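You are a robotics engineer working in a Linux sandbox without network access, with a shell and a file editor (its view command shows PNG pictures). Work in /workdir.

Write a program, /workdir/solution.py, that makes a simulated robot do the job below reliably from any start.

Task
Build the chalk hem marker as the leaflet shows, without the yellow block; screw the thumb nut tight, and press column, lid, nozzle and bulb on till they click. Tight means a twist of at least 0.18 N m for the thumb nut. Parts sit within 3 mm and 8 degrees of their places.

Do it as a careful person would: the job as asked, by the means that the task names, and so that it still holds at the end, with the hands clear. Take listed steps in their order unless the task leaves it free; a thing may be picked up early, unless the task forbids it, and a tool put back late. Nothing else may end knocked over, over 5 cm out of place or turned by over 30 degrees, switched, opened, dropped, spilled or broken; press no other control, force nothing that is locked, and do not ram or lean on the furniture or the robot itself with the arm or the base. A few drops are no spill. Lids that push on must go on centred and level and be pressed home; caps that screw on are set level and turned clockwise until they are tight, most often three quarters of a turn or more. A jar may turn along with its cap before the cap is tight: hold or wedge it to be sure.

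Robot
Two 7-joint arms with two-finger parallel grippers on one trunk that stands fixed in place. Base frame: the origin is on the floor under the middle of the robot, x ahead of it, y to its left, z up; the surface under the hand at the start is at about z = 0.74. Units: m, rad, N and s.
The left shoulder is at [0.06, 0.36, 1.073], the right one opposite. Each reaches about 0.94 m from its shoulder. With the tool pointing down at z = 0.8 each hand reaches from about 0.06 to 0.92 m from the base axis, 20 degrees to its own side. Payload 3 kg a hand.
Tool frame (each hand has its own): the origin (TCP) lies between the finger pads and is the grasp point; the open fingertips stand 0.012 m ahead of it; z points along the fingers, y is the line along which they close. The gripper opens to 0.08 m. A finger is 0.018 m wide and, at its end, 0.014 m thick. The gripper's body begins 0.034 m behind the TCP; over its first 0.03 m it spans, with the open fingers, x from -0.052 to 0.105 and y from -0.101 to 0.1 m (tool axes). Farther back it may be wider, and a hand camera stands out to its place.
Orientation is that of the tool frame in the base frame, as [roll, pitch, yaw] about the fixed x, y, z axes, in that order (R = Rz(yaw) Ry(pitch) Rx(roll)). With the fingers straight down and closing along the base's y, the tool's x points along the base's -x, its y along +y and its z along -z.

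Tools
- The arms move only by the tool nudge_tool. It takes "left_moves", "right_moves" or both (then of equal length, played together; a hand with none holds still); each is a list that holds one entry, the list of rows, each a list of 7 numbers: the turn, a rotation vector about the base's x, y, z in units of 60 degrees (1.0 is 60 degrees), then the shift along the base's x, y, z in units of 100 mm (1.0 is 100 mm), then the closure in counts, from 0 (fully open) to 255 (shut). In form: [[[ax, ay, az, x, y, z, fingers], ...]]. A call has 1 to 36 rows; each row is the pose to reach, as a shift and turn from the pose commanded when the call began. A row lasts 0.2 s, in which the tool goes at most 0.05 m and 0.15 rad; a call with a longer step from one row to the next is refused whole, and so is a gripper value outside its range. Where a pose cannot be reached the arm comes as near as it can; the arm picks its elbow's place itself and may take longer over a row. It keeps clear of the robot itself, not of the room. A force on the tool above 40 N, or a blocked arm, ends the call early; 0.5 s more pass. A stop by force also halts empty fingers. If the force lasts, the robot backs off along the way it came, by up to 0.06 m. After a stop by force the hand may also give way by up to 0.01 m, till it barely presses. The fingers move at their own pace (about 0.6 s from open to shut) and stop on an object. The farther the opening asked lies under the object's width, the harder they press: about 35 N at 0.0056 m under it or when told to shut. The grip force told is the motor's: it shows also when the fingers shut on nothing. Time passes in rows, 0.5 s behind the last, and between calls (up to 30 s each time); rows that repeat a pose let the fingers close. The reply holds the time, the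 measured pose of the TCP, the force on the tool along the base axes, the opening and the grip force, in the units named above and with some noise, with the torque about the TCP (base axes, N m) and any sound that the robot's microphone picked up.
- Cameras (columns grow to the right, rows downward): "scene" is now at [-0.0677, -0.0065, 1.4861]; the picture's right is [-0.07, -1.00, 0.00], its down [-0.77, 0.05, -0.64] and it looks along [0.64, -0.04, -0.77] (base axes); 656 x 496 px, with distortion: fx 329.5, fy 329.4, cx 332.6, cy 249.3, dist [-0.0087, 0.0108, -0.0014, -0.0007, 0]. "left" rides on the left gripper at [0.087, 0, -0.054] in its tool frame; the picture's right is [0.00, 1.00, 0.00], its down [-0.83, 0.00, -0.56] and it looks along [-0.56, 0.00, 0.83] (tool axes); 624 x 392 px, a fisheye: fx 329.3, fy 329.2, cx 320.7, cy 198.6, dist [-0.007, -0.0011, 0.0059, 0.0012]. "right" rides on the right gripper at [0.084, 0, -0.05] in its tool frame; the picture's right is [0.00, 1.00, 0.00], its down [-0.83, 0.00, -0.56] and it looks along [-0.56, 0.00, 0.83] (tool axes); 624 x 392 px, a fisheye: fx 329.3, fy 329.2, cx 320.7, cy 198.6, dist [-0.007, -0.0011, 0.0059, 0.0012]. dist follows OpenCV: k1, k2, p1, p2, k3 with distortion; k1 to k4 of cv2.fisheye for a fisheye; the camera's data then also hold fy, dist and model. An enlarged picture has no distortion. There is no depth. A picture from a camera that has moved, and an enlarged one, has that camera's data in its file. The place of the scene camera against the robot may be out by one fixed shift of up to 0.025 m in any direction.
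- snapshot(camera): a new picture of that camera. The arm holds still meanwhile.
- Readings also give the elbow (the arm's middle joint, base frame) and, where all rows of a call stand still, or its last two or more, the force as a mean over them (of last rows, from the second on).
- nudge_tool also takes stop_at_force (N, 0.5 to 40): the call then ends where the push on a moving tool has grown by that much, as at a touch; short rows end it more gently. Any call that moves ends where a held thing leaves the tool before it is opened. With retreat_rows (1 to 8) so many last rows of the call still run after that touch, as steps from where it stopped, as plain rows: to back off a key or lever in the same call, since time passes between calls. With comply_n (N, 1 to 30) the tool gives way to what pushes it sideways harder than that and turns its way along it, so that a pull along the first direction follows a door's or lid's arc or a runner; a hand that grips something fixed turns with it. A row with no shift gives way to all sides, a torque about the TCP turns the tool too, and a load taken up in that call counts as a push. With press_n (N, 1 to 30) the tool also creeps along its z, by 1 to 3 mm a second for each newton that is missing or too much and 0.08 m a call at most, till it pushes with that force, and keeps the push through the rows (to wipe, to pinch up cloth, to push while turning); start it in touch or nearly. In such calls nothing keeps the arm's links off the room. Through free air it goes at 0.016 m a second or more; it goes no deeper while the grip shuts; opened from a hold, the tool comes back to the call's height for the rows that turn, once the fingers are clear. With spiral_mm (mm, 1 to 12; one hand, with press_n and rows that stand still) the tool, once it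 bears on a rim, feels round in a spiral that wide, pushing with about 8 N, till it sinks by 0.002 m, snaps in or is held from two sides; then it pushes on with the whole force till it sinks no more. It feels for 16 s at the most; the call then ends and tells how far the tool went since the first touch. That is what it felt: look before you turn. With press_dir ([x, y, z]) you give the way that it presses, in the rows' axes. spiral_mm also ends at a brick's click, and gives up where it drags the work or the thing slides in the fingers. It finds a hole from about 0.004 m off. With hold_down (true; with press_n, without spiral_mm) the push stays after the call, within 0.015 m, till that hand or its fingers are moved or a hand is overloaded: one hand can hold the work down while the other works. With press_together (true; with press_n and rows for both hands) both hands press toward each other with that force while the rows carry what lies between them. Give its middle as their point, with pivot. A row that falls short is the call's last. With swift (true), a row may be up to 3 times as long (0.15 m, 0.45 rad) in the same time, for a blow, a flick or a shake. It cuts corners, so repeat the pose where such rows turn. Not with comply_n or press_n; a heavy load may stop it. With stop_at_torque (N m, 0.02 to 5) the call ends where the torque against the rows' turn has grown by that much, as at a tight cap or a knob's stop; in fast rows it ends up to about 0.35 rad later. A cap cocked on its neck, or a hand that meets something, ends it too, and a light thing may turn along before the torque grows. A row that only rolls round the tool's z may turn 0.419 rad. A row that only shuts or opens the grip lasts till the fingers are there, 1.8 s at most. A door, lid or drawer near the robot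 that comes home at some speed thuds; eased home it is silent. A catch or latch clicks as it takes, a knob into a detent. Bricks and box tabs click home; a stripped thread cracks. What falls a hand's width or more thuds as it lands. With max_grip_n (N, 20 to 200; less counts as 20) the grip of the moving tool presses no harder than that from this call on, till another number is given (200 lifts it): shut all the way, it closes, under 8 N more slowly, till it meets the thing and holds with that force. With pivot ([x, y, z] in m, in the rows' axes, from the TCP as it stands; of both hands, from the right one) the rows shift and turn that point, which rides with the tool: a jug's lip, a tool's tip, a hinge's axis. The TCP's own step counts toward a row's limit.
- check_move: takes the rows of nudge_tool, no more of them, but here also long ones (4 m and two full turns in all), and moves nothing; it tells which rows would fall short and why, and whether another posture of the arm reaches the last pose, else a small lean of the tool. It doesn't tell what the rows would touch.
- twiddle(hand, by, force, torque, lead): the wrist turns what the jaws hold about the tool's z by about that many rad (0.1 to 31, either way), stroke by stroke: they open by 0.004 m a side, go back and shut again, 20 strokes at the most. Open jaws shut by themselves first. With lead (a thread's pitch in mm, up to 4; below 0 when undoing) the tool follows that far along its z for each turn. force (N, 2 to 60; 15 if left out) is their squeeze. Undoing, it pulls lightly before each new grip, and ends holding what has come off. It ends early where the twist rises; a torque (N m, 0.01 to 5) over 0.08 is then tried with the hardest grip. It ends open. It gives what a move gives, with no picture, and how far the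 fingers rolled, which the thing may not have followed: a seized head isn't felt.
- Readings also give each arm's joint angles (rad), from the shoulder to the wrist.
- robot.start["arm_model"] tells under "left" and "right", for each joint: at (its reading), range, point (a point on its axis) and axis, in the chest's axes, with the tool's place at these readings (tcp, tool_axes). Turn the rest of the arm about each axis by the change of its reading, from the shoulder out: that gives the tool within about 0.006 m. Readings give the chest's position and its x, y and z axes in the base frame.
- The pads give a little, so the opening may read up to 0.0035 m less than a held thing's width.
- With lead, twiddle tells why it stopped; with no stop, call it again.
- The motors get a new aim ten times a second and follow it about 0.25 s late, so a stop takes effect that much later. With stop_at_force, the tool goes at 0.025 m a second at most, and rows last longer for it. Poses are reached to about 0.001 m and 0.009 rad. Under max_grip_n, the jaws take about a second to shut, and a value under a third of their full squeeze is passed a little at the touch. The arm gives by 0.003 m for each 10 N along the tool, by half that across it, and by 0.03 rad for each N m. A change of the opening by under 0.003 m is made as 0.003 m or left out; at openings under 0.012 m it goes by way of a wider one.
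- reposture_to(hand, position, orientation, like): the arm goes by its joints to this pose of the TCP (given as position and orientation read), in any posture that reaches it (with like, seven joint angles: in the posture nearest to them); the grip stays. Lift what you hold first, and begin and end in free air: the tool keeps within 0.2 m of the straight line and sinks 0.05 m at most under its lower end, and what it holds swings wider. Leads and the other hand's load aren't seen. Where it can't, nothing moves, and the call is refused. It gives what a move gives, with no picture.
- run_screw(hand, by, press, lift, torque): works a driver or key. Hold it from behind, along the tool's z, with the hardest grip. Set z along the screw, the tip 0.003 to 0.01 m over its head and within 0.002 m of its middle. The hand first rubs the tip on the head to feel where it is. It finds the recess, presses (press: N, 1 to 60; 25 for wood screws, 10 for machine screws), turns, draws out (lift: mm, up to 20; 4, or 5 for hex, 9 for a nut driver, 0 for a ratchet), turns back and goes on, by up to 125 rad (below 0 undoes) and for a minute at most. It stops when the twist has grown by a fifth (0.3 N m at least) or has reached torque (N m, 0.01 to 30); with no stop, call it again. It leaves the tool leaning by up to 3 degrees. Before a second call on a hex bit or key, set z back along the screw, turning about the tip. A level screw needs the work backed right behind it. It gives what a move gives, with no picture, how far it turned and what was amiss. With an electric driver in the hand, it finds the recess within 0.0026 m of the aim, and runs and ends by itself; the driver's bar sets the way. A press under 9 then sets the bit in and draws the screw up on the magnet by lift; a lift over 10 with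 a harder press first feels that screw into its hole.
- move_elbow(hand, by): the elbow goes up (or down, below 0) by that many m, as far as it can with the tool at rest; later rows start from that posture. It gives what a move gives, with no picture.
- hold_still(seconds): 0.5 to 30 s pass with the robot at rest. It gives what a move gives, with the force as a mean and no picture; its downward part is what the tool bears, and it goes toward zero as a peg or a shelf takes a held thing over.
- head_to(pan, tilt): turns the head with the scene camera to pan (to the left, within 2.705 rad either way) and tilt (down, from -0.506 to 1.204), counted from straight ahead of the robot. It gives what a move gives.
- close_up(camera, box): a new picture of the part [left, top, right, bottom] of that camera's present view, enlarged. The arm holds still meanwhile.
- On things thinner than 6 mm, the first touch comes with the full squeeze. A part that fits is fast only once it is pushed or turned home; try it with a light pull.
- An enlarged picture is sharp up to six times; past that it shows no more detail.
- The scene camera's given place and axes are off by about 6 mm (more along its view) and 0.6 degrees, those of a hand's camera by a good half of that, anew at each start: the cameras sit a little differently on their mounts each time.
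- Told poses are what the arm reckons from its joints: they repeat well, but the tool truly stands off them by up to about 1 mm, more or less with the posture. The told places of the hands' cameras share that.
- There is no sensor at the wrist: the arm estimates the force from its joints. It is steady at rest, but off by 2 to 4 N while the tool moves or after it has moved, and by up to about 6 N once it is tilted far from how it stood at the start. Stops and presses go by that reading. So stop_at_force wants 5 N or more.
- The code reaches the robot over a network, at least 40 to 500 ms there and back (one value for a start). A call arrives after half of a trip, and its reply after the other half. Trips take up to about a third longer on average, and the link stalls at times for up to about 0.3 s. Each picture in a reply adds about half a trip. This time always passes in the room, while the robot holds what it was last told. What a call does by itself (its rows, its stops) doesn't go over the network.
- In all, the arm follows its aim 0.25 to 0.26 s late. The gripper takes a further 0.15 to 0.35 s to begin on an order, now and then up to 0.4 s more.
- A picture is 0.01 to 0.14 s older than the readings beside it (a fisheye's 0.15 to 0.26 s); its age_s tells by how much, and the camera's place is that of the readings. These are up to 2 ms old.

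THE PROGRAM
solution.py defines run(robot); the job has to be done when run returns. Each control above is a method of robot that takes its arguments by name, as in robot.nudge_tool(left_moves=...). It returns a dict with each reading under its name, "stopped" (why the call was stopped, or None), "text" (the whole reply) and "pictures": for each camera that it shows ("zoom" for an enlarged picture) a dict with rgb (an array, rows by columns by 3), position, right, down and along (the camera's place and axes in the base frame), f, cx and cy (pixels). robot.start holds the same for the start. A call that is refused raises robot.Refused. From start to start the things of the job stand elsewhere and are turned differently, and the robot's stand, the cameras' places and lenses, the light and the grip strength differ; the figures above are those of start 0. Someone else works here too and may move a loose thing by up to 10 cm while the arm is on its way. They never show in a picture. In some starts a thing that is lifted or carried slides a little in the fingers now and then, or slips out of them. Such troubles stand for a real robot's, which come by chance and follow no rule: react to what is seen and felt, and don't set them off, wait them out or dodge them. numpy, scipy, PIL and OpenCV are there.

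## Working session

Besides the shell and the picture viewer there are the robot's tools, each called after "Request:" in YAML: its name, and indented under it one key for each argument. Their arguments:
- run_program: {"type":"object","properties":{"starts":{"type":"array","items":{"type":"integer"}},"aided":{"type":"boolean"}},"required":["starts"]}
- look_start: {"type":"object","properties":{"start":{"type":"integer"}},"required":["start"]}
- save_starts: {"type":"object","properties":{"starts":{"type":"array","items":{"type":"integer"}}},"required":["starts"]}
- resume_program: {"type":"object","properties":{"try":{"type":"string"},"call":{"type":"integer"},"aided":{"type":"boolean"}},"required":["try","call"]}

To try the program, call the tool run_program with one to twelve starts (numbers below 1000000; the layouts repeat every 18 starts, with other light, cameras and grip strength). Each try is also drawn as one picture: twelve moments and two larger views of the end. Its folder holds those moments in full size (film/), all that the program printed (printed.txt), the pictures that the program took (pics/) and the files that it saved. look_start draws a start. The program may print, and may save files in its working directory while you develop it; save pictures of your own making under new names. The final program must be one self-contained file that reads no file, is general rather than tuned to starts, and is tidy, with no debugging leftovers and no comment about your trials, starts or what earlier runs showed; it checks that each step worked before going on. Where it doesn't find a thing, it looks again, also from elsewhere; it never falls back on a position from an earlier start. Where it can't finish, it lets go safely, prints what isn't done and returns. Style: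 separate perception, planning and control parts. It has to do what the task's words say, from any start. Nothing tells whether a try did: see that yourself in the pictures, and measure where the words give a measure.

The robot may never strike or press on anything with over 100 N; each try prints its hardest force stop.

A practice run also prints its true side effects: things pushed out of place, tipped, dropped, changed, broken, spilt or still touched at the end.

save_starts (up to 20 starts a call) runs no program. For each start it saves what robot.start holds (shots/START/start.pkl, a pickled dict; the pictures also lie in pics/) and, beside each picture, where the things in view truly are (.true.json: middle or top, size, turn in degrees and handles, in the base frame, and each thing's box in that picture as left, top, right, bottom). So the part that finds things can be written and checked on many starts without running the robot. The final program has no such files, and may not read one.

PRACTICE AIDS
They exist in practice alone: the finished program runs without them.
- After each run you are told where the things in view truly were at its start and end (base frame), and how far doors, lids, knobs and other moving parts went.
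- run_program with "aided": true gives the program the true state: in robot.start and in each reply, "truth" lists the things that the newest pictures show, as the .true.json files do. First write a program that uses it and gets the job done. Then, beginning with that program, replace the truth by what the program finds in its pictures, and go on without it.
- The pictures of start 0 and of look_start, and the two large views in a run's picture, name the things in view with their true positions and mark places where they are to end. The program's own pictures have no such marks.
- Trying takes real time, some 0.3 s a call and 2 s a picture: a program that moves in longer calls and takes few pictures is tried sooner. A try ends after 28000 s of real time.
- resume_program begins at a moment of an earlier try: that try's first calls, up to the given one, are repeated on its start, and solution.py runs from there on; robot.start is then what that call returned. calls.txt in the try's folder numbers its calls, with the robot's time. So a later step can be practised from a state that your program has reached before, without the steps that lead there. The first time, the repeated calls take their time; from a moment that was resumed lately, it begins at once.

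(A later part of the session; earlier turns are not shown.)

```bash
cd /workdir && cat src/00_head.py src/10_frames.py src/20_mesh.py src/25_parts.py src/27_world.py
```

```text
"""Builds the chalk hem marker with two arms.

The file has five parts: geometry (frames and the shapes of all things),
perception (finding those shapes in pictures), planning (reach, clearance,
grasps and views), control (moving the arms) and the job itself.
Lengths are in metres, except in the tables of shapes, which are in mm.
"""
import itertools
from dataclasses import dataclass, field

import cv2
import numpy as np
from scipy.optimize import least_squares
from scipy.spatial import cKDTree
from scipy.spatial.transform import Rotation

MM = 0.001
DEG = np.pi / 180
HANDS = ("left", "right")
X, Y, Z = np.eye(3)


# =============================================================================
# Geometry: frames
# =============================================================================

def unit(v):
    return v / np.maximum(np.linalg.norm(v, axis=-1, keepdims=True), 1e-12)


def turn(vector):
    """Rotation matrix of a rotation vector."""
    return Rotation.from_rotvec(vector).as_matrix()


def turn_vector(matrix):
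    return Rotation.from_matrix(matrix).as_rotvec()


def swing(a, b):
    """The shortest rotation that takes direction a to direction b."""
    axis = np.cross(a, b)
    return turn(unit(axis) * np.arctan2(np.linalg.norm(axis), np.dot(a, b)))


def frame(position=(0, 0, 0), rotation=None):
    pose = np.eye(4)
    pose[:3, 3] = position
    if rotation is not None:
        pose[:3, :3] = rotation
    return pose


def inverse(pose):
    return frame(-pose[:3, :3].T @ pose[:3, 3], pose[:3, :3].T)


def carry(pose, points):
    """Points given in a frame, expressed in that frame's parent."""
    return np.asarray(points) @ pose[:3, :3].T + pose[:3, 3]


def shifted(pose, shift):
    return frame(pose[:3, 3] + shift, pose[:3, :3])


def turned(pose, rotation, about):
    """The pose after a rotation about a point, both in the parent frame."""
    return frame(about + rotation @ (pose[:3, 3] - about), rotation @ pose[:3, :3])


def angle_between(a, b):
    return float(np.arccos(np.clip(np.dot(unit(a), unit(b)), -1, 1)))


def heading(pose):
    return float(np.arctan2(pose[1, 0], pose[0, 0]))


def ramp(value, low, high):
    """0 at low, 1 at high, linear between; low may be the larger."""
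    return np.clip((value - low) / (high - low), 0, 1)


# =============================================================================
# Geometry: shapes
# =============================================================================

COLOURS = ("any", "red", "blue", "brass", "green", "black", "cream", "white", "wood")


def disc(radius, sides=32):
    angles = np.arange(sides) * 2 * np.pi / sides
    return radius * np.c_[np.cos(angles), np.sin(angles)]


def oblong(half_x, half_y=None, corner=0.0):
    half_y = half_x if half_y is None else half_y
    signs = np.array([[1, 1], [-1, 1], [-1, -1], [1, -1]])
    if not corner:
        return signs * [half_x, half_y]
    arcs = disc(corner, 20)
    return np.array([sign * [half_x - corner, half_y - corner] + arcs[(5 * k + j) % 20]
                     for k, sign in enumerate(signs) for j in range(6)])


def loft(sections, colour, at=(0, 0), fillet=0.0, hollow=False):
    """A solid through (outline, height) sections, given from below, outside first.

    A hollow solid closes back onto its first section, any other gets two caps.
    colour is one name, or one for each band between sections.
    """
    rings = [np.c_[np.asarray(outline, float) + at, np.full(len(outline), z)]
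             for outline, z in sections]
    colours = [colour] * (len(rings) - 1) if isinstance(colour, str) else list(colour)
    if hollow:
        rings, colours = rings + rings[:1], colours + colours[:1]
    else:
        caps = [np.tile(ring.mean(0), (len(ring), 1)) for ring in (rings[0], rings[-1])]
        rings, colours = caps[:1] + rings + caps[1:], colours[:1] + colours + colours[-1:]
    return np.array(rings) * MM, [COLOURS.index(c) for c in colours], fillet * MM


def lathe(profile, colour, outline=disc, **options):
    """A loft whose sections are one outline at the (size, height) pairs of a profile."""
    return loft([(outline(size), z) for size, z in profile], colour, **options)


def prism(outline, bottom, top, colour, **options):
    return loft([(outline, bottom), (outline, top)], colour, **options)


class Shape:
    """A union of lofts, as triangles, as edges that a camera can see, and as surface points."""

    def __init__(self, *solids, spacing=2.5 * MM):
        triangles, colours, edges = [], [], []
        for rings, band_colours, fillet in solids:
            a, b = rings[:-1], np.roll(rings[:-1], -1, 1)
            d, c = rings[1:], np.roll(rings[1:], -1, 1)
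            normal = unit(np.cross(c - a, d - b))
            colour = np.repeat(np.array(band_colours)[:, None], rings.shape[1], 1)
            for corners in ((a, b, c), (a, c, d)):
                triangles.append(np.stack(corners, 2).reshape(-1, 3, 3))
                colours.append(colour.ravel())
            for end, axis in ((b, 0), (d, 1)):
                pair = normal, np.roll(normal, 1, axis)
                tints = colour, np.roll(colour, 1, axis)
                convex = np.sum(((a + b + c + d) / 4 - a) * pair[1], -1) < 1e-9
                edges.append(np.dstack([a, end, *pair, *tints, convex, fillet * convex]).reshape(-1, 16))
        triangles, colours, edges = map(np.concatenate, (triangles, colours, edges))
        area = np.cross(triangles[:, 1] - triangles[:, 0], triangles[:, 2] - triangles[:, 0]) / 2
        real = np.linalg.norm(area, axis=1) > 1e-12
        self.triangles, self.normals = triangles[real], unit(area[real])
        self._keep_edges(edges)
        self._spread_points(np.linalg.norm(area[real], axis=1), colours[real], spacing)
        self.corners = np.unique(self.triangles.reshape(-1, 3).round(7), axis=0)
        self.middle = (self.corners.min(0) + self.corners.max(0)) / 2
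        self.radius = np.linalg.norm(self.corners - self.middle, axis=1).max()

    def _keep_edges(self, edges):
        bend = np.sum(edges[:, 6:9] * edges[:, 9:12], 1)
        painted = edges[:, 12] != edges[:, 13]
        long = np.linalg.norm(edges[:, :3] - edges[:, 3:6], axis=1) > 1e-6
        keep = long & (painted | (bend < 0.9999))
        edges = edges[keep]
        self.edge_ends = edges[:, :6].reshape(-1, 2, 3)
        self.edge_normals = edges[:, 6:12].reshape(-1, 2, 3)
        self.edge_colours = edges[:, 12:14].astype(int)
        self.edge_convex = edges[:, 14] > 0
        self.edge_fillet = edges[:, 15]
        self.edge_crease = (painted | (bend < np.cos(35 * DEG)))[keep]

    def _spread_points(self, areas, colours, spacing):
        count = int(areas.sum() / spacing ** 2) + 1
        steps = np.arange(count)
        face = np.searchsorted(np.cumsum(areas), (steps + 0.5) / count * areas.sum())
        share = (steps[:, None] * [0.7548776662, 0.5698402910] + 0.5) % 1
        share = np.where(share.sum(1, keepdims=True) > 1, 1 - share, share)
        a, b, c = self.triangles[face].transpose(1, 0, 2)
        self.points = a + share[:, :1] * (b - a) + share[:, 1:] * (c - a)
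        self.point_normals, self.point_colours = self.normals[face], colours[face]


def resampled(polygon, pieces):
    """The polygon with each side cut into so many pieces, to loft it to a round outline."""
    ends = np.roll(polygon, -1, 0)
    return np.array([a + (b - a) * k / pieces for a, b in zip(polygon, ends) for k in range(pieces)])


def square_tube(half, height, colour, bore=7.45, fillet=0.6):
    return lathe([(half, 0), (half, height), (bore, height), (bore, 0)], colour, oblong,
                 fillet=fillet, hollow=True)


def square_peg(half, chamfer, bottom, top, at):
    return lathe([(half, bottom), (half, top - chamfer), (half - chamfer, top)], "any", oblong, at=at)


# Each shape has its origin in the middle of its underside and stands as it does in the marker.
BASE_PEG, CUP, NOZZLE_PEG, BULB_PEG = (48, 13), (-44, 0), (-44, -40), (-90, 0)
PLATE = [(-14, 16), (-29, 23), (-98, 17), (-104, 12), (-104, -14), (-55, -50), (-29, -50), (-14, -16)]
FAN = [(4.7, -9), (-4.7, -9), (-12, -33), (-12, -36), (12, -36), (12, -33)]
BULB = [(8.8, 0), (8.8, 12), (7.8, 12.01), (9.5, 14), (12.45, 18), (15.6, 23), (17.8, 28), (18.85, 33),
        (18.9, 38), (18.1, 43), (16.45, 47), (13.5, 51), (9.15, 54), (3, 55.9)]
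SHAPES = {
    "base": Shape(prism(oblong(80, 55, 12), 0, 14, "green", fillet=2),
                  square_peg(7, 1.5, 14, 28, BASE_PEG), spacing=4 * MM),
    "column": Shape(prism(oblong(14), 0, 18, "any"),
                    lathe([(7, 18), (7, 108), (5, 110)], "cream", oblong),
                    lathe([(2.95, 110), (2.95, 124), (2, 125)], "any")),
    "blue block": Shape(square_tube(13, 28, "blue")),
    "red block": Shape(square_tube(13, 14, "red")),
    "yellow block": Shape(square_tube(13, 20, "brass")),
    "carriage": Shape(square_tube(14, 30, "green", fillet=0.8),
                      prism(PLATE, 0, 5, "green", fillet=1),
                      lathe([(19.3, 5), (19.3, 15), (17.3, 15), (16.6, 14), (16.6, 5)], "green", at=CUP, hollow=True),
                      square_peg(4, 1, 5, 15, NOZZLE_PEG),
                      lathe([(3.7, 5), (3.7, 13.5), (2.7, 15)], "brass", at=BULB_PEG)),
    "sleeve": Shape(square_tube(12, 22, "black")),
    "nut": Shape(loft([(resampled(disc(15, 12), 3), 0), (resampled(disc(15, 12), 3), 11),
                       (disc(3.3, 36), 11), (disc(3.3, 36), 0)], "brass", hollow=True)),
    "jar": Shape(lathe([(16, 0), (16, 12), (16, 26), (16, 33), (13.5, 33), (13.5, 40.2), (12.7, 41),
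                        (10.7, 41), (10.7, 24)], ["white", "blue"] + ["white"] * 6)),
    "sieve": Shape(lathe([(9.8, 0), (9.8, 12), (8.75, 12), (8.75, 9.5)], "brass")),
    "lid": Shape(lathe([(17.2, 0), (17.2, 14), (16.2, 15), (4.15, 15), (3.35, 14), (3.35, 8), (14, 8), (14, 0)],
                       "black", hollow=True)),
    "nozzle": Shape(loft([(resampled(oblong(9), 6), 0), (resampled(oblong(9), 6), 49),
                          (np.roll(disc(4.1, 24), -3, 0), 49), (np.roll(disc(3.3, 24), -3, 0), 48),
                          (np.roll(disc(3.3, 24), -3, 0), 40)], "cream"),
                    prism(FAN, 0, 6, "cream", fillet=1)),
    "pipe": Shape(prism(oblong(6, 27), 8, 20, "brass", fillet=2),
                  *[lathe([(1.5, 0), (2.7, 1.5), (2.7, 8)], "brass", at=(0, y)) for y in (-20, 20)]),
    "bulb": Shape(lathe(BULB, ["black"] * 2 + ["red"] * 11)),
}

FINGER = Shape(prism([(8.8, 0), (8.8, 14), (-8.8, 14), (-8.8, 0)], -6.5, 12, "black"),
               loft([([(10.5, 14), (10.5, 26), (-10.5, 26), (-10.5, 14)], -34),
                     ([(10.3, 16), (10.3, 26), (-10.3, 26), (-10.3, 16)], -22),
                     ([(9, 8), (9, 16), (-9, 16), (-9, 8)], -6.5)], "any"))
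PALM = Shape(prism(oblong(21, 102), -100, -33, "any"), spacing=20 * MM)


def finger_poses(gap):
    return [frame(side * gap / 2 * Y, np.diag([side, side, 1.0])) for side in (1, -1)]


def hand_bodies(tool, gap):
    """The parts of a hand that its own camera sees."""
    return [(FINGER, tool @ pose) for pose in finger_poses(gap)] + [(PALM, tool)]


# The work board: origin in the middle of its top, x across it (away from the robot), y along it.
BOARD_HALF = np.array([0.16, 0.40])
BOARD_THICKNESS = 0.009
BOARD_TOP = 0.749
BOARD = Shape(prism(oblong(*BOARD_HALF / MM), -BOARD_THICKNESS / MM, 0, "any"), spacing=50 * MM)
BOARD_RIM = np.c_[resampled(oblong(*BOARD_HALF), 200), np.zeros(800)]
SHAPES["rests"] = Shape(prism(oblong(31, 12), 0, 12, "wood", at=(90, -280)),
                        lathe([(3, 0), (3, 9)], "wood", at=(90, -170)))

# The leaflet leans back on its stand: origin under the middle of its lower edge, x away from the robot.
LEAFLET_LEAN = 27 * DEG
LEAFLET_SHEET = frame((0, 0, 0), turn(LEAFLET_LEAN * Y))
SHAPES["leaflet"] = Shape(loft([(oblong(96, 210) + (96, 0), 0), (oblong(3, 210) + (138, 0), 265)], "any"),
                          spacing=8 * MM)


class World:
    """What is known of the table: the board's pose, and the poses of the things that were found."""

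    def __init__(self, board):
        self.board = board
        self.poses = {"rests": board}

    def bodies(self, without=()):
        return [(SHAPES[name], pose) for name, pose in self.poses.items() if name not in without]

    def middle(self, name):
        return carry(self.poses[name], SHAPES[name].middle)

    def off_board(self, points):
        """How far points lie outside the board's outline (below 0: inside)."""
        return (np.abs(carry(inverse(self.board), points)[..., :2]) - BOARD_HALF).max(-1)

    def floor(self, points):
        """Height of the board, or of the table beside it, under points."""
        return self.board[2, 3] - BOARD_THICKNESS * (self.off_board(points) > 0)

    def rested(self, shape, pose):
        """The pose raised or lowered till the shape just touches the board or the table."""
        points = carry(pose, np.r_[shape.corners, shape.points[::3]])
        return shifted(pose, (self.floor(points) - points[:, 2]).max() * Z)

    def move(self, motion):
        self.board = motion @ self.board
        self.poses = {name: motion @ pose for name, pose in self.poses.items()}
```

```bash
cd /workdir && cat src/30_fit.py src/70_control.py
```

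```text
# =============================================================================
# Perception: pictures and edge fitting
# =============================================================================

def colour_likeness(rgb):
    """How much white-balanced pixels (board grey = 1) look like each of COLOURS, from 0 to 1."""
    hsv = cv2.cvtColor(np.ascontiguousarray(rgb, np.float32), cv2.COLOR_RGB2HSV)
    hue, sat, value = hsv[..., 0], hsv[..., 1], hsv[..., 2]

    def near(middle, width):
        return ramp(np.abs((hue - middle + 180) % 360 - 180), width + 8, width)

    lit = ramp(value, 0.08, 0.18)
    return np.stack([
        np.ones_like(hue),
        near(3, 12) * ramp(sat, 0.35, 0.5) * lit,
        near(215, 18) * ramp(sat, 0.18, 0.32) * lit,
        near(42, 9) * ramp(sat, 0.45, 0.6) * lit,
        near(150, 28) * ramp(sat, 0.1, 0.18) * lit,
        ramp(value, 0.7, 0.45) * np.maximum(ramp(sat, 0.45, 0.3), 1 - lit),
        near(38, 18) * ramp(sat, 0.05, 0.1) * ramp(sat, 0.45, 0.35) * ramp(value, 0.3, 0.5),
        ramp(sat, 0.25, 0.15) * ramp(value, 0.45, 0.8),
        near(32, 6) * ramp(sat, 0.25, 0.35) * lit], -1)


class View:
    """An enlarged picture with its camera's pose, and the hand that it was taken from."""

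    def __init__(self, picture, tool, mount, grey=(128, 128, 128), hand_bodies=()):
        self.f = picture["f"]
        self.centre = np.array([picture["cx"], picture["cy"]])
        self.image = cv2.GaussianBlur(picture["rgb"].astype(np.float32), (0, 0), 0.9)
        self.size = np.array(self.image.shape[1::-1])
        self.tool, self.mount = tool, mount
        self.grey = np.asarray(grey, np.float32)
        self.hand_bodies = list(hand_bodies)

    @property
    def camera(self):
        return self.tool @ self.mount

    def project(self, points):
        local = carry(inverse(self.camera), points)
        return self.f * local[..., :2] / np.maximum(local[..., 2:], 1e-3) + self.centre

    def rays(self, pixels):
        flat = (np.asarray(pixels, float) - self.centre) / self.f
        return np.concatenate([flat, np.ones_like(flat[..., :1])], -1) @ self.camera[:3, :3].T

    def at_height(self, pixels, z):
        rays, eye = self.rays(pixels), self.camera[:3, 3]
        return eye + rays * (z - eye[2]) / np.minimum(rays[..., 2:], -1e-3)

    def inside(self, pixels, border=3):
        return np.all((pixels >= border) & (pixels < self.size - border), -1)

    def pixel_size(self, point):
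        return max(carry(inverse(self.camera), point)[2], 1e-3) / self.f

    def sample(self, pixels):
        pixels = pixels.astype(np.float32)
        return cv2.remap(self.image, pixels[..., 0], pixels[..., 1], cv2.INTER_LINEAR,
                         borderMode=cv2.BORDER_REPLICATE)


def hidden(eye, points, bodies):
    """Which points the (shape, pose) bodies hide from the eye."""
    result = np.zeros(len(points), bool)
    for shape, pose in bodies:
        back = inverse(pose)
        origin = carry(back, eye)
        rays = (points - eye) @ pose[:3, :3]
        centre = shape.middle - origin
        along = np.clip(rays @ centre / np.sum(rays * rays, 1), 0, 1)
        near = np.linalg.norm(rays * along[:, None] - centre, axis=1) < shape.radius
        near = np.flatnonzero(near & ~result)
        if not len(near):
            continue
        corners = shape.triangles - origin
        depth = np.sum(corners[:, 0] * shape.normals, 1)
        front = depth < 0
        corners, rays = corners[front], rays[near].astype(np.float32)
        hit = rays @ shape.normals[front].T.astype(np.float32) < depth[front]
        for k in range(3):
            hit &= rays @ np.cross(corners[:, k], corners[:, k - 1]).T.astype(np.float32) >= 0
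        result[near] = hit.any(1)
    return result


def edge_points(shape, index, share, eye):
    """Where a shape's edges show from an eye in its frame, allowing for their fillets."""
    start, end = shape.edge_ends[index].transpose(1, 0, 2)
    sharp = start + share[:, None] * (end - start)
    first, second = shape.edge_normals[index].transpose(1, 0, 2)
    outward, tangent = unit(first + second), unit(end - start)
    across = unit(np.cross(tangent, eye - sharp))
    across *= np.where(np.sum(across * outward, 1) < 0, -1, 1)[:, None]
    rim = np.sum(first * (eye - sharp), 1) * np.sum(second * (eye - sharp), 1) < 0
    fillet = shape.edge_fillet[index, None]
    axis = sharp - outward * fillet / np.maximum(np.sum(outward * first, 1), 0.3)[:, None]
    return axis + fillet * np.where(rim[:, None], across, outward), sharp + 0.15 * MM * outward, across, rim


@dataclass
class Outline:
    """Points on the visible edges of a shape in one view."""
    index: np.ndarray       # which edge of the shape
    share: np.ndarray       # how far along that edge
    points: np.ndarray      # in the shape's frame
    pixels: np.ndarray
    normals: np.ndarray     # in the picture; outward on a rim
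    rim: np.ndarray         # the surface turns away here
    colours: np.ndarray     # of the faces that meet here


def outline(shape, pose, view, others=(), count=260):
    """Samples the edges that a shape shows in a view, where neither it nor others hide them."""
    eye = carry(inverse(pose), view.camera[:3, 3])
    facing = np.einsum("efk,ek->ef", shape.edge_normals, eye - shape.edge_ends[:, 0]) > 0
    shows = np.where(facing.all(1), shape.edge_crease, facing.any(1) & shape.edge_convex)
    ends = view.project(carry(pose, shape.edge_ends))
    lengths = np.minimum(np.linalg.norm(ends[:, 1] - ends[:, 0], axis=1), 2000) * shows
    total = np.cumsum(lengths)
    count = int(np.clip(total[-1] / 2.5, 2, 1.6 * count))
    marks = (np.arange(count) + 0.5) / count * total[-1]
    index = np.minimum(np.searchsorted(total, marks), len(total) - 1)
    share = 1 - (total[index] - marks) / np.maximum(lengths[index], 1e-9)
    points, lifted, across, rim = edge_points(shape, index, share, eye)
    pixels = view.project(carry(pose, points))
    tangents = unit(ends[index, 1] - ends[index, 0])
    normals = np.c_[tangents[:, 1], -tangents[:, 0]]
    out = view.project(carry(pose, points + 0.1 * MM * across)) - pixels
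    normals *= np.where(np.sum(normals * out, 1) < 0, -1, 1)[:, None]
    keep = np.flatnonzero(view.inside(pixels))
    lifted = carry(pose, lifted + 0.3 * MM * unit(eye - lifted))[keep]
    keep = keep[~hidden(view.camera[:3, 3], lifted, [(shape, pose), *others, *view.hand_bodies])]
    return Outline(index[keep], share[keep], points[keep], pixels[keep], normals[keep], rim[keep],
                   shape.edge_colours[index[keep]])


def edge_candidates(view, line, reach, keep=4):
    """The picture's best edges within reach pixels across each outline point: offsets and weights."""
    step = max(1.0, reach / 14)
    offsets = np.arange(-int(reach / step) - 3, int(reach / step) + 4) * step
    along = np.c_[-line.normals[:, 1], line.normals[:, 0]]
    across = line.pixels[:, None] + offsets[:, None] * line.normals[:, None]
    profile = np.mean([view.sample(across + k * along[:, None]) for k in (-3, -1.5, 0, 1.5, 3)], 0)
    slope = np.zeros(profile.shape[:2], np.float32)
    slope[:, 1:-1] = np.linalg.norm(profile[:, 2:] - profile[:, :-2], axis=2) / 2
    before, here, after = slope[:, 2:-4], slope[:, 3:-3], slope[:, 4:-2]
    peak = (here >= before) & (here > after) & view.inside(across[:, 3:-3], 1)
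    fine = 0.5 * (before - after) / np.minimum(before - 2 * here + after, -1e-6)
    likeness = np.take_along_axis(colour_likeness(profile / view.grey), line.colours[:, None], 2).max(2)
    inner, outer = likeness[:, :-6], likeness[:, 6:]
    match = np.where(line.rim[:, None], inner * (1 - 0.3 * outer), 0.7 * np.maximum(inner, outer))
    strength = np.maximum(here - 1.0, 0)
    weights = peak * strength / (strength + 3.0) * (0.15 + 0.85 * match)
    best = np.argsort(-weights, 1)[:, :keep]
    places = offsets[3:-3] + np.clip(fine, -1, 1) * step
    return np.take_along_axis(places, best, 1), np.take_along_axis(weights, best, 1)


class Matches:
    """The picture edges near one shape's outline in one view, as terms of a least-squares fit."""

    def __init__(self, shape, pose, view, others, reach):
        self.view, self.reach = view, reach
        self.line = outline(shape, pose, view, others)
        self.count = len(self.line.points)
        if self.count:
            self.offsets, self.weights = edge_candidates(view, self.line, reach)

    def residuals(self, pose, sigma):
        """Distances in pixels to the likeliest edges, their weights, and the gradient of each distance."""
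        line, camera = self.line, self.view.camera
        points = carry(pose, line.points)
        local = carry(inverse(camera), points)
        moved = np.sum((self.view.project(points) - line.pixels) * line.normals, 1)
        errors = self.offsets - moved[:, None]
        weights = self.weights / (1 + (errors / sigma) ** 2) ** 2
        rows, best = np.arange(self.count), weights.argmax(1)
        slant = np.sum(line.normals * local[:, :2], 1) / local[:, 2]
        gradient = (np.c_[line.normals, -slant] * self.view.f / local[:, 2:]) @ camera[:3, :3].T
        return errors[rows, best], weights[rows, best], points, gradient

    def support(self, pose, tolerance):
        """For each outline point, how well a picture edge bears it out (0 to 1)."""
        _, weights, _, _ = self.residuals(pose, 2 * tolerance)
        return ramp(weights, 0.03, 0.3)


@dataclass
class Fit:
    pose: np.ndarray
    support: float = 0.0    # share of the outline that the pictures bear out
    count: int = 0
    spread: np.ndarray = None   # covariance of shift and turn


def fit_pose(shape, pose, views, slack, others=(), reach=3 * MM, prior=None, axes=None, pivot=None):
    """Moves a shape till its edges lie on those of the pictures.

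    slack holds the expected errors of the prior pose: three shifts of the pivot
    and three turns, along the given axes. reach is how far edges are sought.
    """
    prior = pose if prior is None else prior
    pivot = shape.middle if pivot is None else pivot
    scale = np.kron(np.eye(2), np.eye(3) if axes is None else axes.T) / np.asarray(slack)[:, None]
    stiffness = scale.T @ scale
    sizes = [view.pixel_size(carry(pose, pivot)) for view in views]
    floor = 3.0 * min(sizes)
    reaches = [reach]
    while reaches[-1] > floor:
        reaches.append(max(reaches[-1] * 0.45, floor))
    normal = stiffness
    for span in reaches + [floor]:
        sets = [Matches(shape, pose, view, others, max(span / size, 3.0)) for view, size in zip(views, sizes)]
        sets = [m for m in sets if m.count >= 8]
        for narrowing in (0.8, 0.6, 0.45, 0.35):
            middle = carry(pose, pivot)
            drift = np.r_[middle - carry(prior, pivot), turn_vector(pose[:3, :3] @ prior[:3, :3].T)]
            normal, pull = stiffness.copy(), -stiffness @ drift
            for matches in sets:
                sigma = max(matches.reach * narrowing, 1.2)
                errors, weights, points, gradient = matches.residuals(pose, sigma)
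                rows = np.c_[gradient, np.cross(points - middle, gradient)]
                weighted = rows.T * weights / (1.5 * sigma) ** 2
                normal += weighted @ rows
                pull += weighted @ errors
            step = np.linalg.solve(normal, pull)
            pose = shifted(turned(pose, turn(step[3:]), middle), step[:3])
    if not sets:
        return Fit(pose, spread=np.linalg.inv(normal))
    support = np.concatenate([m.support(pose, max(1.0, 0.15 * MM / m.view.pixel_size(middle))) for m in sets])
    return Fit(pose, float(support.mean()), len(support), np.linalg.inv(normal))


# =============================================================================
# Control
# =============================================================================

OPEN = 0.08
CALL_ROWS, CALL_TURN = 36, 2.6


class Trouble(Exception):
    """A step did not go as planned; the message says how."""


def camera_pose(picture):
    axes = np.array([picture["right"], picture["down"], picture["along"]], float).T
    return frame(picture["position"], Rotation.from_matrix(axes).as_matrix())


class Link:
    """The robot, with its latest readings."""

    def __init__(self, robot):
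        self.robot, self.readings = robot, robot.start

    def call(self, name, **arguments):
        try:
            reply = getattr(self.robot, name)(**arguments)
        except self.robot.Refused as refusal:
            raise Trouble(f"{name} was refused: {refusal}") from refusal
        if "left_position" in reply:
            self.readings = reply
        return reply


class Camera:
    """Takes enlarged pictures; told is its nominal mount, and mount the calibrated one."""

    def __init__(self, link, name, told):
        self.link, self.name = link, name
        self.lens = link.robot.start["pictures"][name]
        self.told = self.mount = told
        self.grey = np.full(3, 128.0)

    def pixels(self, local):
        """Where points in the camera's frame fall in its whole picture, near enough to aim by."""
        off_axis = np.linalg.norm(local[:, :2], axis=1, keepdims=True)
        angle = np.arctan2(off_axis, local[:, 2:])
        radius = angle if self.lens.get("model") == "fisheye" else np.tan(np.minimum(angle, 1.4))
        return self.lens["f"] * radius * local[:, :2] / np.maximum(off_axis, 1e-9) + (self.lens["cx"], self.lens["cy"])

    def picture(self, carrier, points, border=8):
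        """A View that shows the points; carrier is the pose of what the camera rides on."""
        size = np.array(self.lens["rgb"].shape[1::-1])
        pixels = np.clip(self.pixels(carry(inverse(carrier @ self.mount), points)), 0, size)
        half = np.maximum(np.ptp(pixels, axis=0) / 2 + border, size.max() / 13)
        middle = np.clip((pixels.min(0) + pixels.max(0)) / 2, 20, size - 20)
        box = np.r_[np.maximum(middle - half, 0), np.minimum(middle + half, size)]
        picture = self.link.call("close_up", camera=self.name, box=[int(round(v)) for v in box])["pictures"]["zoom"]
        return View(picture, camera_pose(picture) @ inverse(self.told), self.mount, self.grey)


class Arm:
    """One arm with its hand and the hand's camera."""

    def __init__(self, link, hand):
        self.link, self.hand = link, hand
        start = link.robot.start
        self.model = ArmModel(start["arm_model"][hand], np.array(start["chest position"]))
        self.camera = Camera(link, hand, inverse(self.tool) @ camera_pose(start["pictures"][hand]))
        self.aim = self.tool        # the pose last commanded
        self.opening = self.gap     # the opening last commanded

    def reading(self, name):
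        return self.link.readings[f"{self.hand}_{name}"]

    @property
    def tool(self):
        return frame(self.reading("position"), Rotation.from_euler("xyz", self.reading("orientation")).as_matrix())

    @property
    def gap(self):
        return self.reading("finger_gap")

    @property
    def joints(self):
        return np.array(self.reading("joint angles"))

    def rows(self, poses):
        closure = int(round(255 * (1 - np.clip(self.opening / OPEN, 0, 1))))
        return [[*(turn_vector(pose[:3, :3] @ self.aim[:3, :3].T) / (60 * DEG)).round(5).tolist(),
                 *((pose[:3, 3] - self.aim[:3, 3]) / 0.1).round(5).tolist(), closure] for pose in poses]

    def follow(self, poses, settle=0, **options):
        """Runs through the poses, then rests for settle rows; gives the last reply."""
        poses = list(poses) + [poses[-1]] * settle
        while poses:
            turns = [np.linalg.norm(turn_vector(pose[:3, :3] @ self.aim[:3, :3].T)) for pose in poses[:CALL_ROWS]]
            count = next((k for k, angle in enumerate(turns) if angle > CALL_TURN), len(turns))
            batch, poses = poses[:count], poses[count:]
            reply = self.link.call("nudge_tool", **{f"{self.hand}_moves": [self.rows(batch)]}, **options)
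            self.aim = batch[-1]
            if reply["stopped"] or "press_n" in options or self.strayed():
                self.aim = self.tool
                break
        return reply

    def strayed(self):
        tool = self.tool
        return (np.linalg.norm(tool[:3, 3] - self.aim[:3, 3]) > 0.012
                or np.linalg.norm(turn_vector(tool[:3, :3] @ self.aim[:3, :3].T)) > 0.07)

    def set_fingers(self, opening, **options):
        self.opening = opening
        return self.follow([self.aim], settle=1, **options)

    def picture(self, points, border=8):
        view = self.camera.picture(self.tool, points, border)
        view.hand_bodies = hand_bodies(view.tool, self.gap)
        return view
```

```bash
cd /workdir && cat src/50_arm.py src/55_route.py dev/x_gather.py dev/tail.py dev/tools.py
```

```text
# =============================================================================
# Planning: reach and clearance
# =============================================================================

class ArmModel:
    """Forward and inverse kinematics of one arm, for many poses at once."""

    REST = np.array([0.15, 0.1, 0.0, 2.0, 0.0, 1.1, 0.0])
    LOW = np.array([-1.9, -1.5, -1.4, 0.62, -1.9, 0.12])       # the postures that plans keep to
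    HIGH = np.array([1.9, 1.55, 1.4, 2.95, 1.9, 2.9])

    def __init__(self, told, chest):
        self.zero = np.array(told["at"])
        self.roll_range = np.array(told["range"][6])
        self.points = np.array(told["point"]) + chest
        self.axes = unit(np.array(told["axis"]))
        self.tool = frame(np.array(told["tcp"]) + chest, np.array(told["tool_axes"]).T)
        self.roll_sign = np.sign(self.axes[6] @ self.tool[:3, 2])
        self.shoulder = self.points[0]

    def forward(self, joints):
        """Tool poses, and the points and axes of the joints, for rows of joint angles."""
        count = len(joints)
        rotation, shift = np.tile(np.eye(3), (count, 1, 1)), np.zeros((count, 3))
        points, axes = np.zeros((2, count, 7, 3))
        for k, (point, axis) in enumerate(zip(self.points, self.axes)):
            points[:, k], axes[:, k] = rotation @ point + shift, rotation @ axis
            angle = (joints[:, k] - self.zero[k])[:, None, None]
            cross = np.cross(np.eye(3), axis)
            rotation = rotation @ (np.eye(3) + np.sin(angle) * cross + (1 - np.cos(angle)) * cross @ cross)
            shift = points[:, k] - rotation @ point
        poses = np.tile(np.eye(4), (count, 1, 1))
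        poses[:, :3, :3], poses[:, :3, 3] = rotation, shift
        return poses @ self.tool, points, axes

    def solve(self, poses, seed=None, rounds=30):
        """Joint angles for tool poses, and how comfortably each is reached (below 0: not at all)."""
        poses = np.asarray(poses).reshape(-1, 4, 4)
        joints = np.tile(self.REST if seed is None else seed, (len(poses), 1))
        for k in range(rounds):
            reached, points, axes = self.forward(joints)
            error = np.c_[poses[:, :3, 3] - reached[:, :3, 3], 0.3 * np.cross(reached[:, :3, 2], poses[:, :3, 2])]
            jacobian = np.concatenate([np.cross(axes, reached[:, None, :3, 3] - points), 0.3 * axes], 2)[:, :6]
            jacobian[..., 3:] -= reached[:, None, :3, 2] * np.sum(jacobian[..., 3:] * reached[:, None, :3, 2], 2,
                                                                  keepdims=True)
            ease = (self.REST - joints)[:, :6] * [0.1, 0, 0.25, 0, 0.1, 0.05] * (k < rounds - 6)
            rest = error - np.einsum("njk,nj->nk", jacobian, ease)
            gram = jacobian.transpose(0, 2, 1) @ jacobian + 3e-4 * np.eye(6)
            step = ease + (jacobian @ np.linalg.solve(gram, rest[..., None]))[..., 0]
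            step *= np.minimum(1, 0.4 / np.maximum(np.abs(step).max(1, keepdims=True), 1e-9))
            joints[:, :6] = np.clip(joints[:, :6] + step, self.LOW - 0.1, self.HIGH + 0.1)
        reached = self.forward(joints)[0]
        local = reached[:, :3, :3].transpose(0, 2, 1) @ poses[:, :3, :3]
        roll = joints[:, 6] + self.roll_sign * np.arctan2(local[:, 1, 0], local[:, 0, 0])
        middle = self.roll_range.mean()
        joints[:, 6] = (roll - middle + np.pi) % (2 * np.pi) + middle - np.pi
        margins = np.c_[joints[:, :6] - self.LOW, self.HIGH - joints[:, :6],
                        np.ptp(self.roll_range) / 2 - 0.25 - np.abs(joints[:, 6] - middle)]
        missed = (np.linalg.norm(reached[:, :3, 3] - poses[:, :3, 3], axis=1) > 1 * MM) | (local[:, 2, 2] < 0.9999)
        return joints, np.where(missed, -1.0, margins.min(1))

    def limb_balls(self, joints):
        """Centres of the balls (LIMB_RADIUS) that hold the forearm and the wrist."""
        points = self.forward(joints.reshape(-1, 7))[1]
        shares = np.array([0, 0.2, 0.4, 0.6])[:, None]
        forearm = points[:, None, 5] + shares * (points[:, None, 3] - points[:, None, 5])
        return forearm.reshape(*joints.shape[:-1], 4, 3)


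LIMB_RADIUS = 0.085


CAMERA_TURN = turn(-34 * DEG * Y)
HAND_BODY = np.array([[(-20, -102, -60), (20, 102, -34)],         # palm
                      [(-30, -102, -112), (30, 102, -60)],
                      [(-52, -18, -78), (-20, 18, -39)],          # box beside the palm
                      [(20, -8, -104), (56, 8, -78)],             # camera stalk
                      [(56, -8, -90), (86, 8, -62)],
                      [(-46, -90, -150), (46, 90, -100)],         # flange and wrist
                      [(-55, -55, -290), (55, 55, -150)]]) * MM
CAMERA_BOX = np.array([[(-13, -15, -28), (13, 15, 0)]]) * MM      # along the camera's axes, from its lens
CAMERA_PLACE = frame((0.085, 0, -0.052), CAMERA_TURN)


def finger_boxes(gap):
    """The fingers as boxes in the tool frame (lowest and highest corners); the first two are the tips."""
    half = gap / 2 / MM
    finger = np.array([[(-9, half, -7), (9, half + 14.5, 12)],
                       [(-10, half + 7, -16), (10, half + 22, -7)],
                       [(-10.5, half + 12, -34), (10.5, half + 26.5, -16)]])
    mirrored = finger.copy()
    mirrored[:, :, 1] = -finger[:, ::-1, 1]
    return np.stack([finger, mirrored], 1).reshape(-1, 2, 3) * MM


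def box_distances(boxes, points):
    """For each box, its distance to the nearest of the points (0 if one is inside)."""
    if not len(points):
        return np.full(len(boxes), 1.0)
    boxes, points = boxes.astype(np.float32), points.astype(np.float32)
    outside = np.maximum(np.maximum(boxes[:, None, 0] - points, points - boxes[:, None, 1]), 0)
    return np.sqrt(np.einsum("bpk,bpk->bp", outside, outside).min(1))


def box_corners(boxes):
    picks = np.array(list(itertools.product((0, 1), repeat=3)))
    return boxes[:, picks, np.arange(3)]


class Obstacles:
    """The surfaces that a hand must keep clear of."""

    def __init__(self, world, without=(), extra=()):
        self.world = world
        bodies = world.bodies(without) + list(extra)
        clouds = [carry(pose, shape.points) for shape, pose in bodies] + [carry(world.board, BOARD_RIM)]
        self.points = np.concatenate(clouds)
        self.tree = cKDTree(self.points)

    def _distances(self, boxes, pose, points):
        corners = carry(pose, box_corners(boxes))
        above = (corners[..., 2] - self.world.floor(corners)).min(1)
        local = carry(inverse(pose), points)
        near = np.all((local > boxes[:, 0].min(0) - 0.04) & (local < boxes[:, 1].max(0) + 0.04), 1)
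        return np.minimum(np.minimum(above, 0.04), box_distances(boxes, local[near]))

    def room(self, tool, gap, cargo=None):
        """Clearances, up to 4 cm: of the fingers, of the rest of the hand, and of a (shape, hold) cargo."""
        points = self.points[np.linalg.norm(self.points - carry(tool, (0, 0, -0.06)), axis=1) < 0.3]
        fingers = self._distances(finger_boxes(gap), tool, points).min()
        body = min(self._distances(HAND_BODY, tool, points).min(),
                   self._distances(CAMERA_BOX, tool @ CAMERA_PLACE, points).min())
        if cargo is None:
            return fingers, body, 0.04
        shape, hold = cargo
        box = np.array([[shape.corners.min(0), shape.corners.max(0)]])
        return fingers, body, self._distances(box, tool @ hold, points).min()

    def limb_room(self, model, joints):
        """Clearance of the forearm, for each row of joint angles."""
        balls = model.limb_balls(joints)
        nearest = self.tree.query(balls, distance_upper_bound=0.2)[0]
        return np.minimum(nearest, balls[..., 2] - self.world.floor(balls)).min(-1) - LIMB_RADIUS


# =============================================================================
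# Planning: routes and viewpoints
# =============================================================================

DOWN = np.diag([-1.0, 1.0, -1.0])     # the tool pointing down, its camera toward the robot
ROW_SHIFT, ROW_TURN = 0.045, 0.14     # the longest steps of a row


def between(start, goal, shares, roll=None):
    """Poses on the straight way from start to goal; roll is the turn about the tool's z on the way."""
    lean = turn_vector(swing(start[:3, 2], goal[:3, 2]))
    if roll is None:
        roll = short_roll(start, goal)
    return [frame(start[:3, 3] + s * (goal[:3, 3] - start[:3, 3]), turn(s * lean) @ start[:3, :3] @ turn(s * roll * Z))
            for s in shares]


def short_roll(start, goal):
    rest = (swing(start[:3, 2], goal[:3, 2]) @ start[:3, :3]).T @ goal[:3, :3]
    return np.arctan2(rest[1, 0], rest[0, 0])


def straight(start, goal, step=ROW_SHIFT, roll=None):
    """Rows from start to goal; long ways begin and end at half speed."""
    roll = short_roll(start, goal) if roll is None else roll
    angle = np.hypot(angle_between(start[:3, 2], goal[:3, 2]), roll)
    rows = int(np.ceil(max(np.linalg.norm(goal[:3, 3] - start[:3, 3]) / step, angle / ROW_TURN, 1e-6)))
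    shares = np.arange(1, rows + 1) / rows
    if rows > 1 and step > 0.02:
        shares = np.r_[shares - 0.5 / rows, 1.0]
    return between(start, goal, shares, roll)


def plan_route(model, joints, start, goal, obstacles, gap, cargo=None):
    """Rows that take the tool up, across and down to the goal clear of everything, or None."""
    end_joints = model.solve(goal)[0][0]
    wanted = model.roll_sign * (end_joints[6] - joints[6])
    inward = np.r_[model.shoulder[:2] + (0.42, 0), 0]
    ends = min(min(obstacles.room(pose, gap, cargo)) for pose in (start, goal))
    for rise, detour in itertools.product((0, 0.03, 0.06, 0.1, 0.14, 0.2, 0.26), (0, 0.4)):
        height = max(start[2, 3], goal[2, 3]) + rise
        first, last = (shifted(pose, (height - pose[2, 3]) * Z) for pose in (start, goal))
        roll = short_roll(start, goal)
        drift = np.arctan2(*(goal[:2, 3] - model.shoulder[:2])[::-1]) \
            - np.arctan2(*(start[:2, 3] - model.shoulder[:2])[::-1])
        roll += 2 * np.pi * np.round((wanted - drift - roll) / (2 * np.pi))
        across = straight(first, last, roll=roll)
        bow = detour * (inward - (first[:3, 3] + last[:3, 3]) / 2) * (1, 1, 0)
        if detour:
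            count = len(across) + int(np.pi * np.linalg.norm(bow) / ROW_SHIFT) + 1
            shares = np.arange(1, count + 1) / count
            across = [shifted(pose, np.sin(np.pi * s) * bow) for s, pose in zip(shares, between(first, last, shares, roll))]
        travel = np.linalg.norm((goal - start)[:2, 3]) + 0.1 * angle_between(start[:3, 0], goal[:3, 0])
        margin = min(0.025, max(0.8 * ends, 0.3 * travel))
        if any(min(obstacles.room(pose, gap, cargo)) < margin for pose in [first] + across):
            continue
        up = straight(start, first) if height > start[2, 3] + MM else []
        down = straight(last, goal, 0.03) if height > goal[2, 3] + MM else []
        if any(min(obstacles.room(pose, gap, cargo)) < min(0.7 * ends, 4 * MM) for pose in up + down):
            continue
        solved, comfort = model.solve(across)
        if np.all((comfort > -0.3)) and obstacles.limb_room(model, solved).min() > 0:
            return up + across + down
    return None


def plan_view(model, mount, tool, target, distance, obstacles, bodies, gap, avoid=(), slant=34 * DEG, margin=0.025):
    """A tool pose from which the hand's camera sees the target, or None.

    The view is about slant off the vertical, and comes from another side than the directions to avoid.
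    """
    poses, costs = [], []
    for yaw, pitch, stretch in itertools.product(np.arange(0, 360, 20) * DEG, np.array([-25, -12, 0, 12, 25]) * DEG,
                                                 (1.0, 1.3, 1.7)):
        rotation = turn(yaw * Z) @ turn(pitch * Y) @ DOWN
        along = rotation @ mount[:3, 2]
        pose = frame(target - distance * stretch * along - rotation @ mount[:3, 3], rotation)
        crowding = sum(ramp(angle_between(along, other), 50 * DEG, 0) for other in avoid)
        way = np.linalg.norm(pose[:3, 3] - tool[:3, 3]) + 0.1 * abs(short_roll(tool, pose))
        poses.append(pose)
        costs.append(way + 0.5 * abs(angle_between(along, -Z) - slant) + 0.6 * (stretch - 1) + 1.5 * crowding)
    joints, comfort = model.solve(poses)
    for k in np.argsort(np.array(costs) + 0.3 * ramp(comfort, 0.25, 0)):
        if comfort[k] < 0 or min(obstacles.room(poses[k], gap)) < margin or obstacles.limb_room(model, joints[k]) < 0:
            continue
        if not hidden(carry(poses[k], mount[:3, 3]), target[None], bodies)[0]:
            return poses[k]
    return None


NAMES={'hem marker base':'base','blue gauge block':'blue block','red gauge block':'red block','yellow gauge block':'yellow block','marker carriage':'carriage','top sleeve':'sleeve','chalk jar':'jar','chalk sieve':'sieve','feed pipe':'pipe','scale column':'column','thumb nut':'nut','jar lid':'lid','fan nozzle':'nozzle','puffer bulb':'bulb'}
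def truth_world(truth):
    t={o['name']:o for o in truth}
    b=t['hem marker work board']
    w=World(frame([*b['centre'][:2],BOARD_TOP],turn((b['yaw']+90)*DEG*Z)))
    for n,o in t.items():
        if n in NAMES:
            R=turn(o['yaw']*DEG*Z); sh=SHAPES[NAMES[n]]
            w.poses[NAMES[n]]=frame(o['centre']-R@sh.middle,R)
    o=t.get('hem marker leaflet')
    if o:
        R=turn((o['yaw']+90)*DEG*Z); w.poses['leaflet']=frame(np.r_[o['centre'][:2],0.74]-R@[0.096,0,0],R)
    return w
def go(arm,w,goal,cargo=None,without=()):
    rows=plan_route(arm.model,arm.joints,arm.aim,goal,Obstacles(w,without),arm.gap,cargo)
    r=arm.follow(rows,settle=5)
    e=arm.tool[:3,3]-goal[:3,3]
    if r['stopped'] or np.linalg.norm(e)>0.001: print('go',arm.hand,len(rows),r['stopped'],np.round(e*1e3,1),arm.joints)
def run(robot):
    link=Link(robot); arms={h:Arm(link,h) for h in HANDS}
    w=truth_world(robot.start['truth'])
    park={h:frame((0.36,s*0.48,1.08),DOWN) for h,s in zip(HANDS,(1,-1))}
    for h in HANDS: go(arms[h],w,park[h])
    scene=Camera(link,'scene',camera_pose(robot.start['pictures']['scene']))
    scene.picture(np.eye(4),carry(w.board,[[x,y,z] for x,z in ((-.25,0),(.5,.28)) for y in (-.5,.5)]))
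    for x in (-.12,.12):
        for y in (.33,0,-.33):
            scene.picture(np.eye(4),carry(w.board,[[x+a,y+b,0] for a in (-.15,.15) for b in (-.17,.17)]),2)
    for h in HANDS:
        a=arms[h]; avoid=[]
        for k,(d,sl) in enumerate(((.3,34),(.2,20),(.2,50))):
            p=plan_view(a.model,a.camera.mount,a.tool,w.middle('base'),d,Obstacles(w),w.bodies(['base']),OPEN,avoid,sl*DEG)
            go(a,w,p); avoid.append(p[:3,:3]@a.camera.mount[:3,2])
            if k==1: a.picture(carry(a.tool,[[x,y,z] for x in (-.012,.012) for y in (-.056,.056) for z in (-.01,.014)]))
            a.picture(carry(w.poses['base'],SHAPES['base'].corners),14)
        go(a,w,park[h])


# ---- development only ----
import pickle as _pickle, time as _time, traceback as _tb
class _Recorder:
    def __init__(s, robot):
        s._r=robot; s.start=robot.start; s.Refused=robot.Refused; s.log=[]; s.t0=_time.time()
    def __getattr__(s,name):
        f=getattr(s._r,name)
        def g(**k):
            try: r=f(**k)
            except s.Refused as e:
                s.log.append((name,k,str(e))); raise
            q=dict(r); q['pictures']={c:{a:b for a,b in p.items() if a!='rgb'} for c,p in r.get('pictures',{}).items()}
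            s.log.append((name,k,q)); return r
        return g
_run=run
def run(robot):
    rec=_Recorder(robot)
    globals()['REC']=rec
    try: _run(rec)
    finally:
        _pickle.dump((robot.start,rec.log),open('log.pkl','wb'))
        print('real %.0f s, cpu %.0f s'%(_time.time()-rec.t0,_time.process_time()))
import sys,glob,pickle,json,time
sys.path.insert(0,'/workdir/dev')
def load(upto=99):
    src=''.join(open(f).read() for f in sorted(glob.glob('/workdir/src/*.py')) if int(f.split('/')[-1][:2])<=upto)
    open('/workdir/dev/_sol.py','w').write(src)
    import importlib,_sol
    return importlib.reload(_sol)
import numpy as np, cv2
def campose(p):
    R=np.array([p['right'],p['down'],p['along']],float).T
    u,_,v=np.linalg.svd(R); T=np.eye(4); T[:3,:3]=u@v; T[:3,3]=p['position']; return T
def overlay(S,view,bodies,scale=1,crop=True,raw=None,count=500):
    im=np.clip(view.image if raw is None else raw,0,255).astype(np.uint8)
    im=cv2.resize(im,None,fx=scale,fy=scale,interpolation=cv2.INTER_CUBIC); P=[]
    for i,(sh,T) in enumerate(bodies):
        l=S.outline(sh,T,view,[b for j,b in enumerate(bodies) if j!=i],count=count)
        for p,r in zip(l.pixels,l.rim):
            q=(p+0.5)*scale-0.5; P.append(q)
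            cv2.circle(im,(int(q[0]*16),int(q[1]*16)),10,(0,255,0) if r else (255,0,255),-1,cv2.LINE_AA,4)
    if crop and P:
        P=np.array(P); c=(P.min(0)+P.max(0))/2; h=(P.max(0)-P.min(0)).max()/2+15
        x0,y0=np.maximum(c-h,0).astype(int); im=im[y0:int(c[1]+h),x0:int(c[0]+h)]
    return im
def sheet(ims,out,cols=3,w=500,labels=None):
    rows=(len(ims)+cols-1)//cols; M=np.zeros((rows*w,cols*w,3),np.uint8)
    for k,i in enumerate(ims):
        s=w/max(i.shape[:2]); i=cv2.resize(np.ascontiguousarray(i),None,fx=s,fy=s,interpolation=cv2.INTER_AREA if s<1 else cv2.INTER_CUBIC)[:w,:w]
        i=np.ascontiguousarray(i[::-1,::-1])
        if labels: cv2.putText(i,str(labels[k]),(3,14),0,0.45,(255,255,0),1,cv2.LINE_AA)
        M[(k//cols)*w:(k//cols)*w+i.shape[0],(k%cols)*w:(k%cols)*w+i.shape[1]]=i
    cv2.imwrite(out,M[...,::-1])
```

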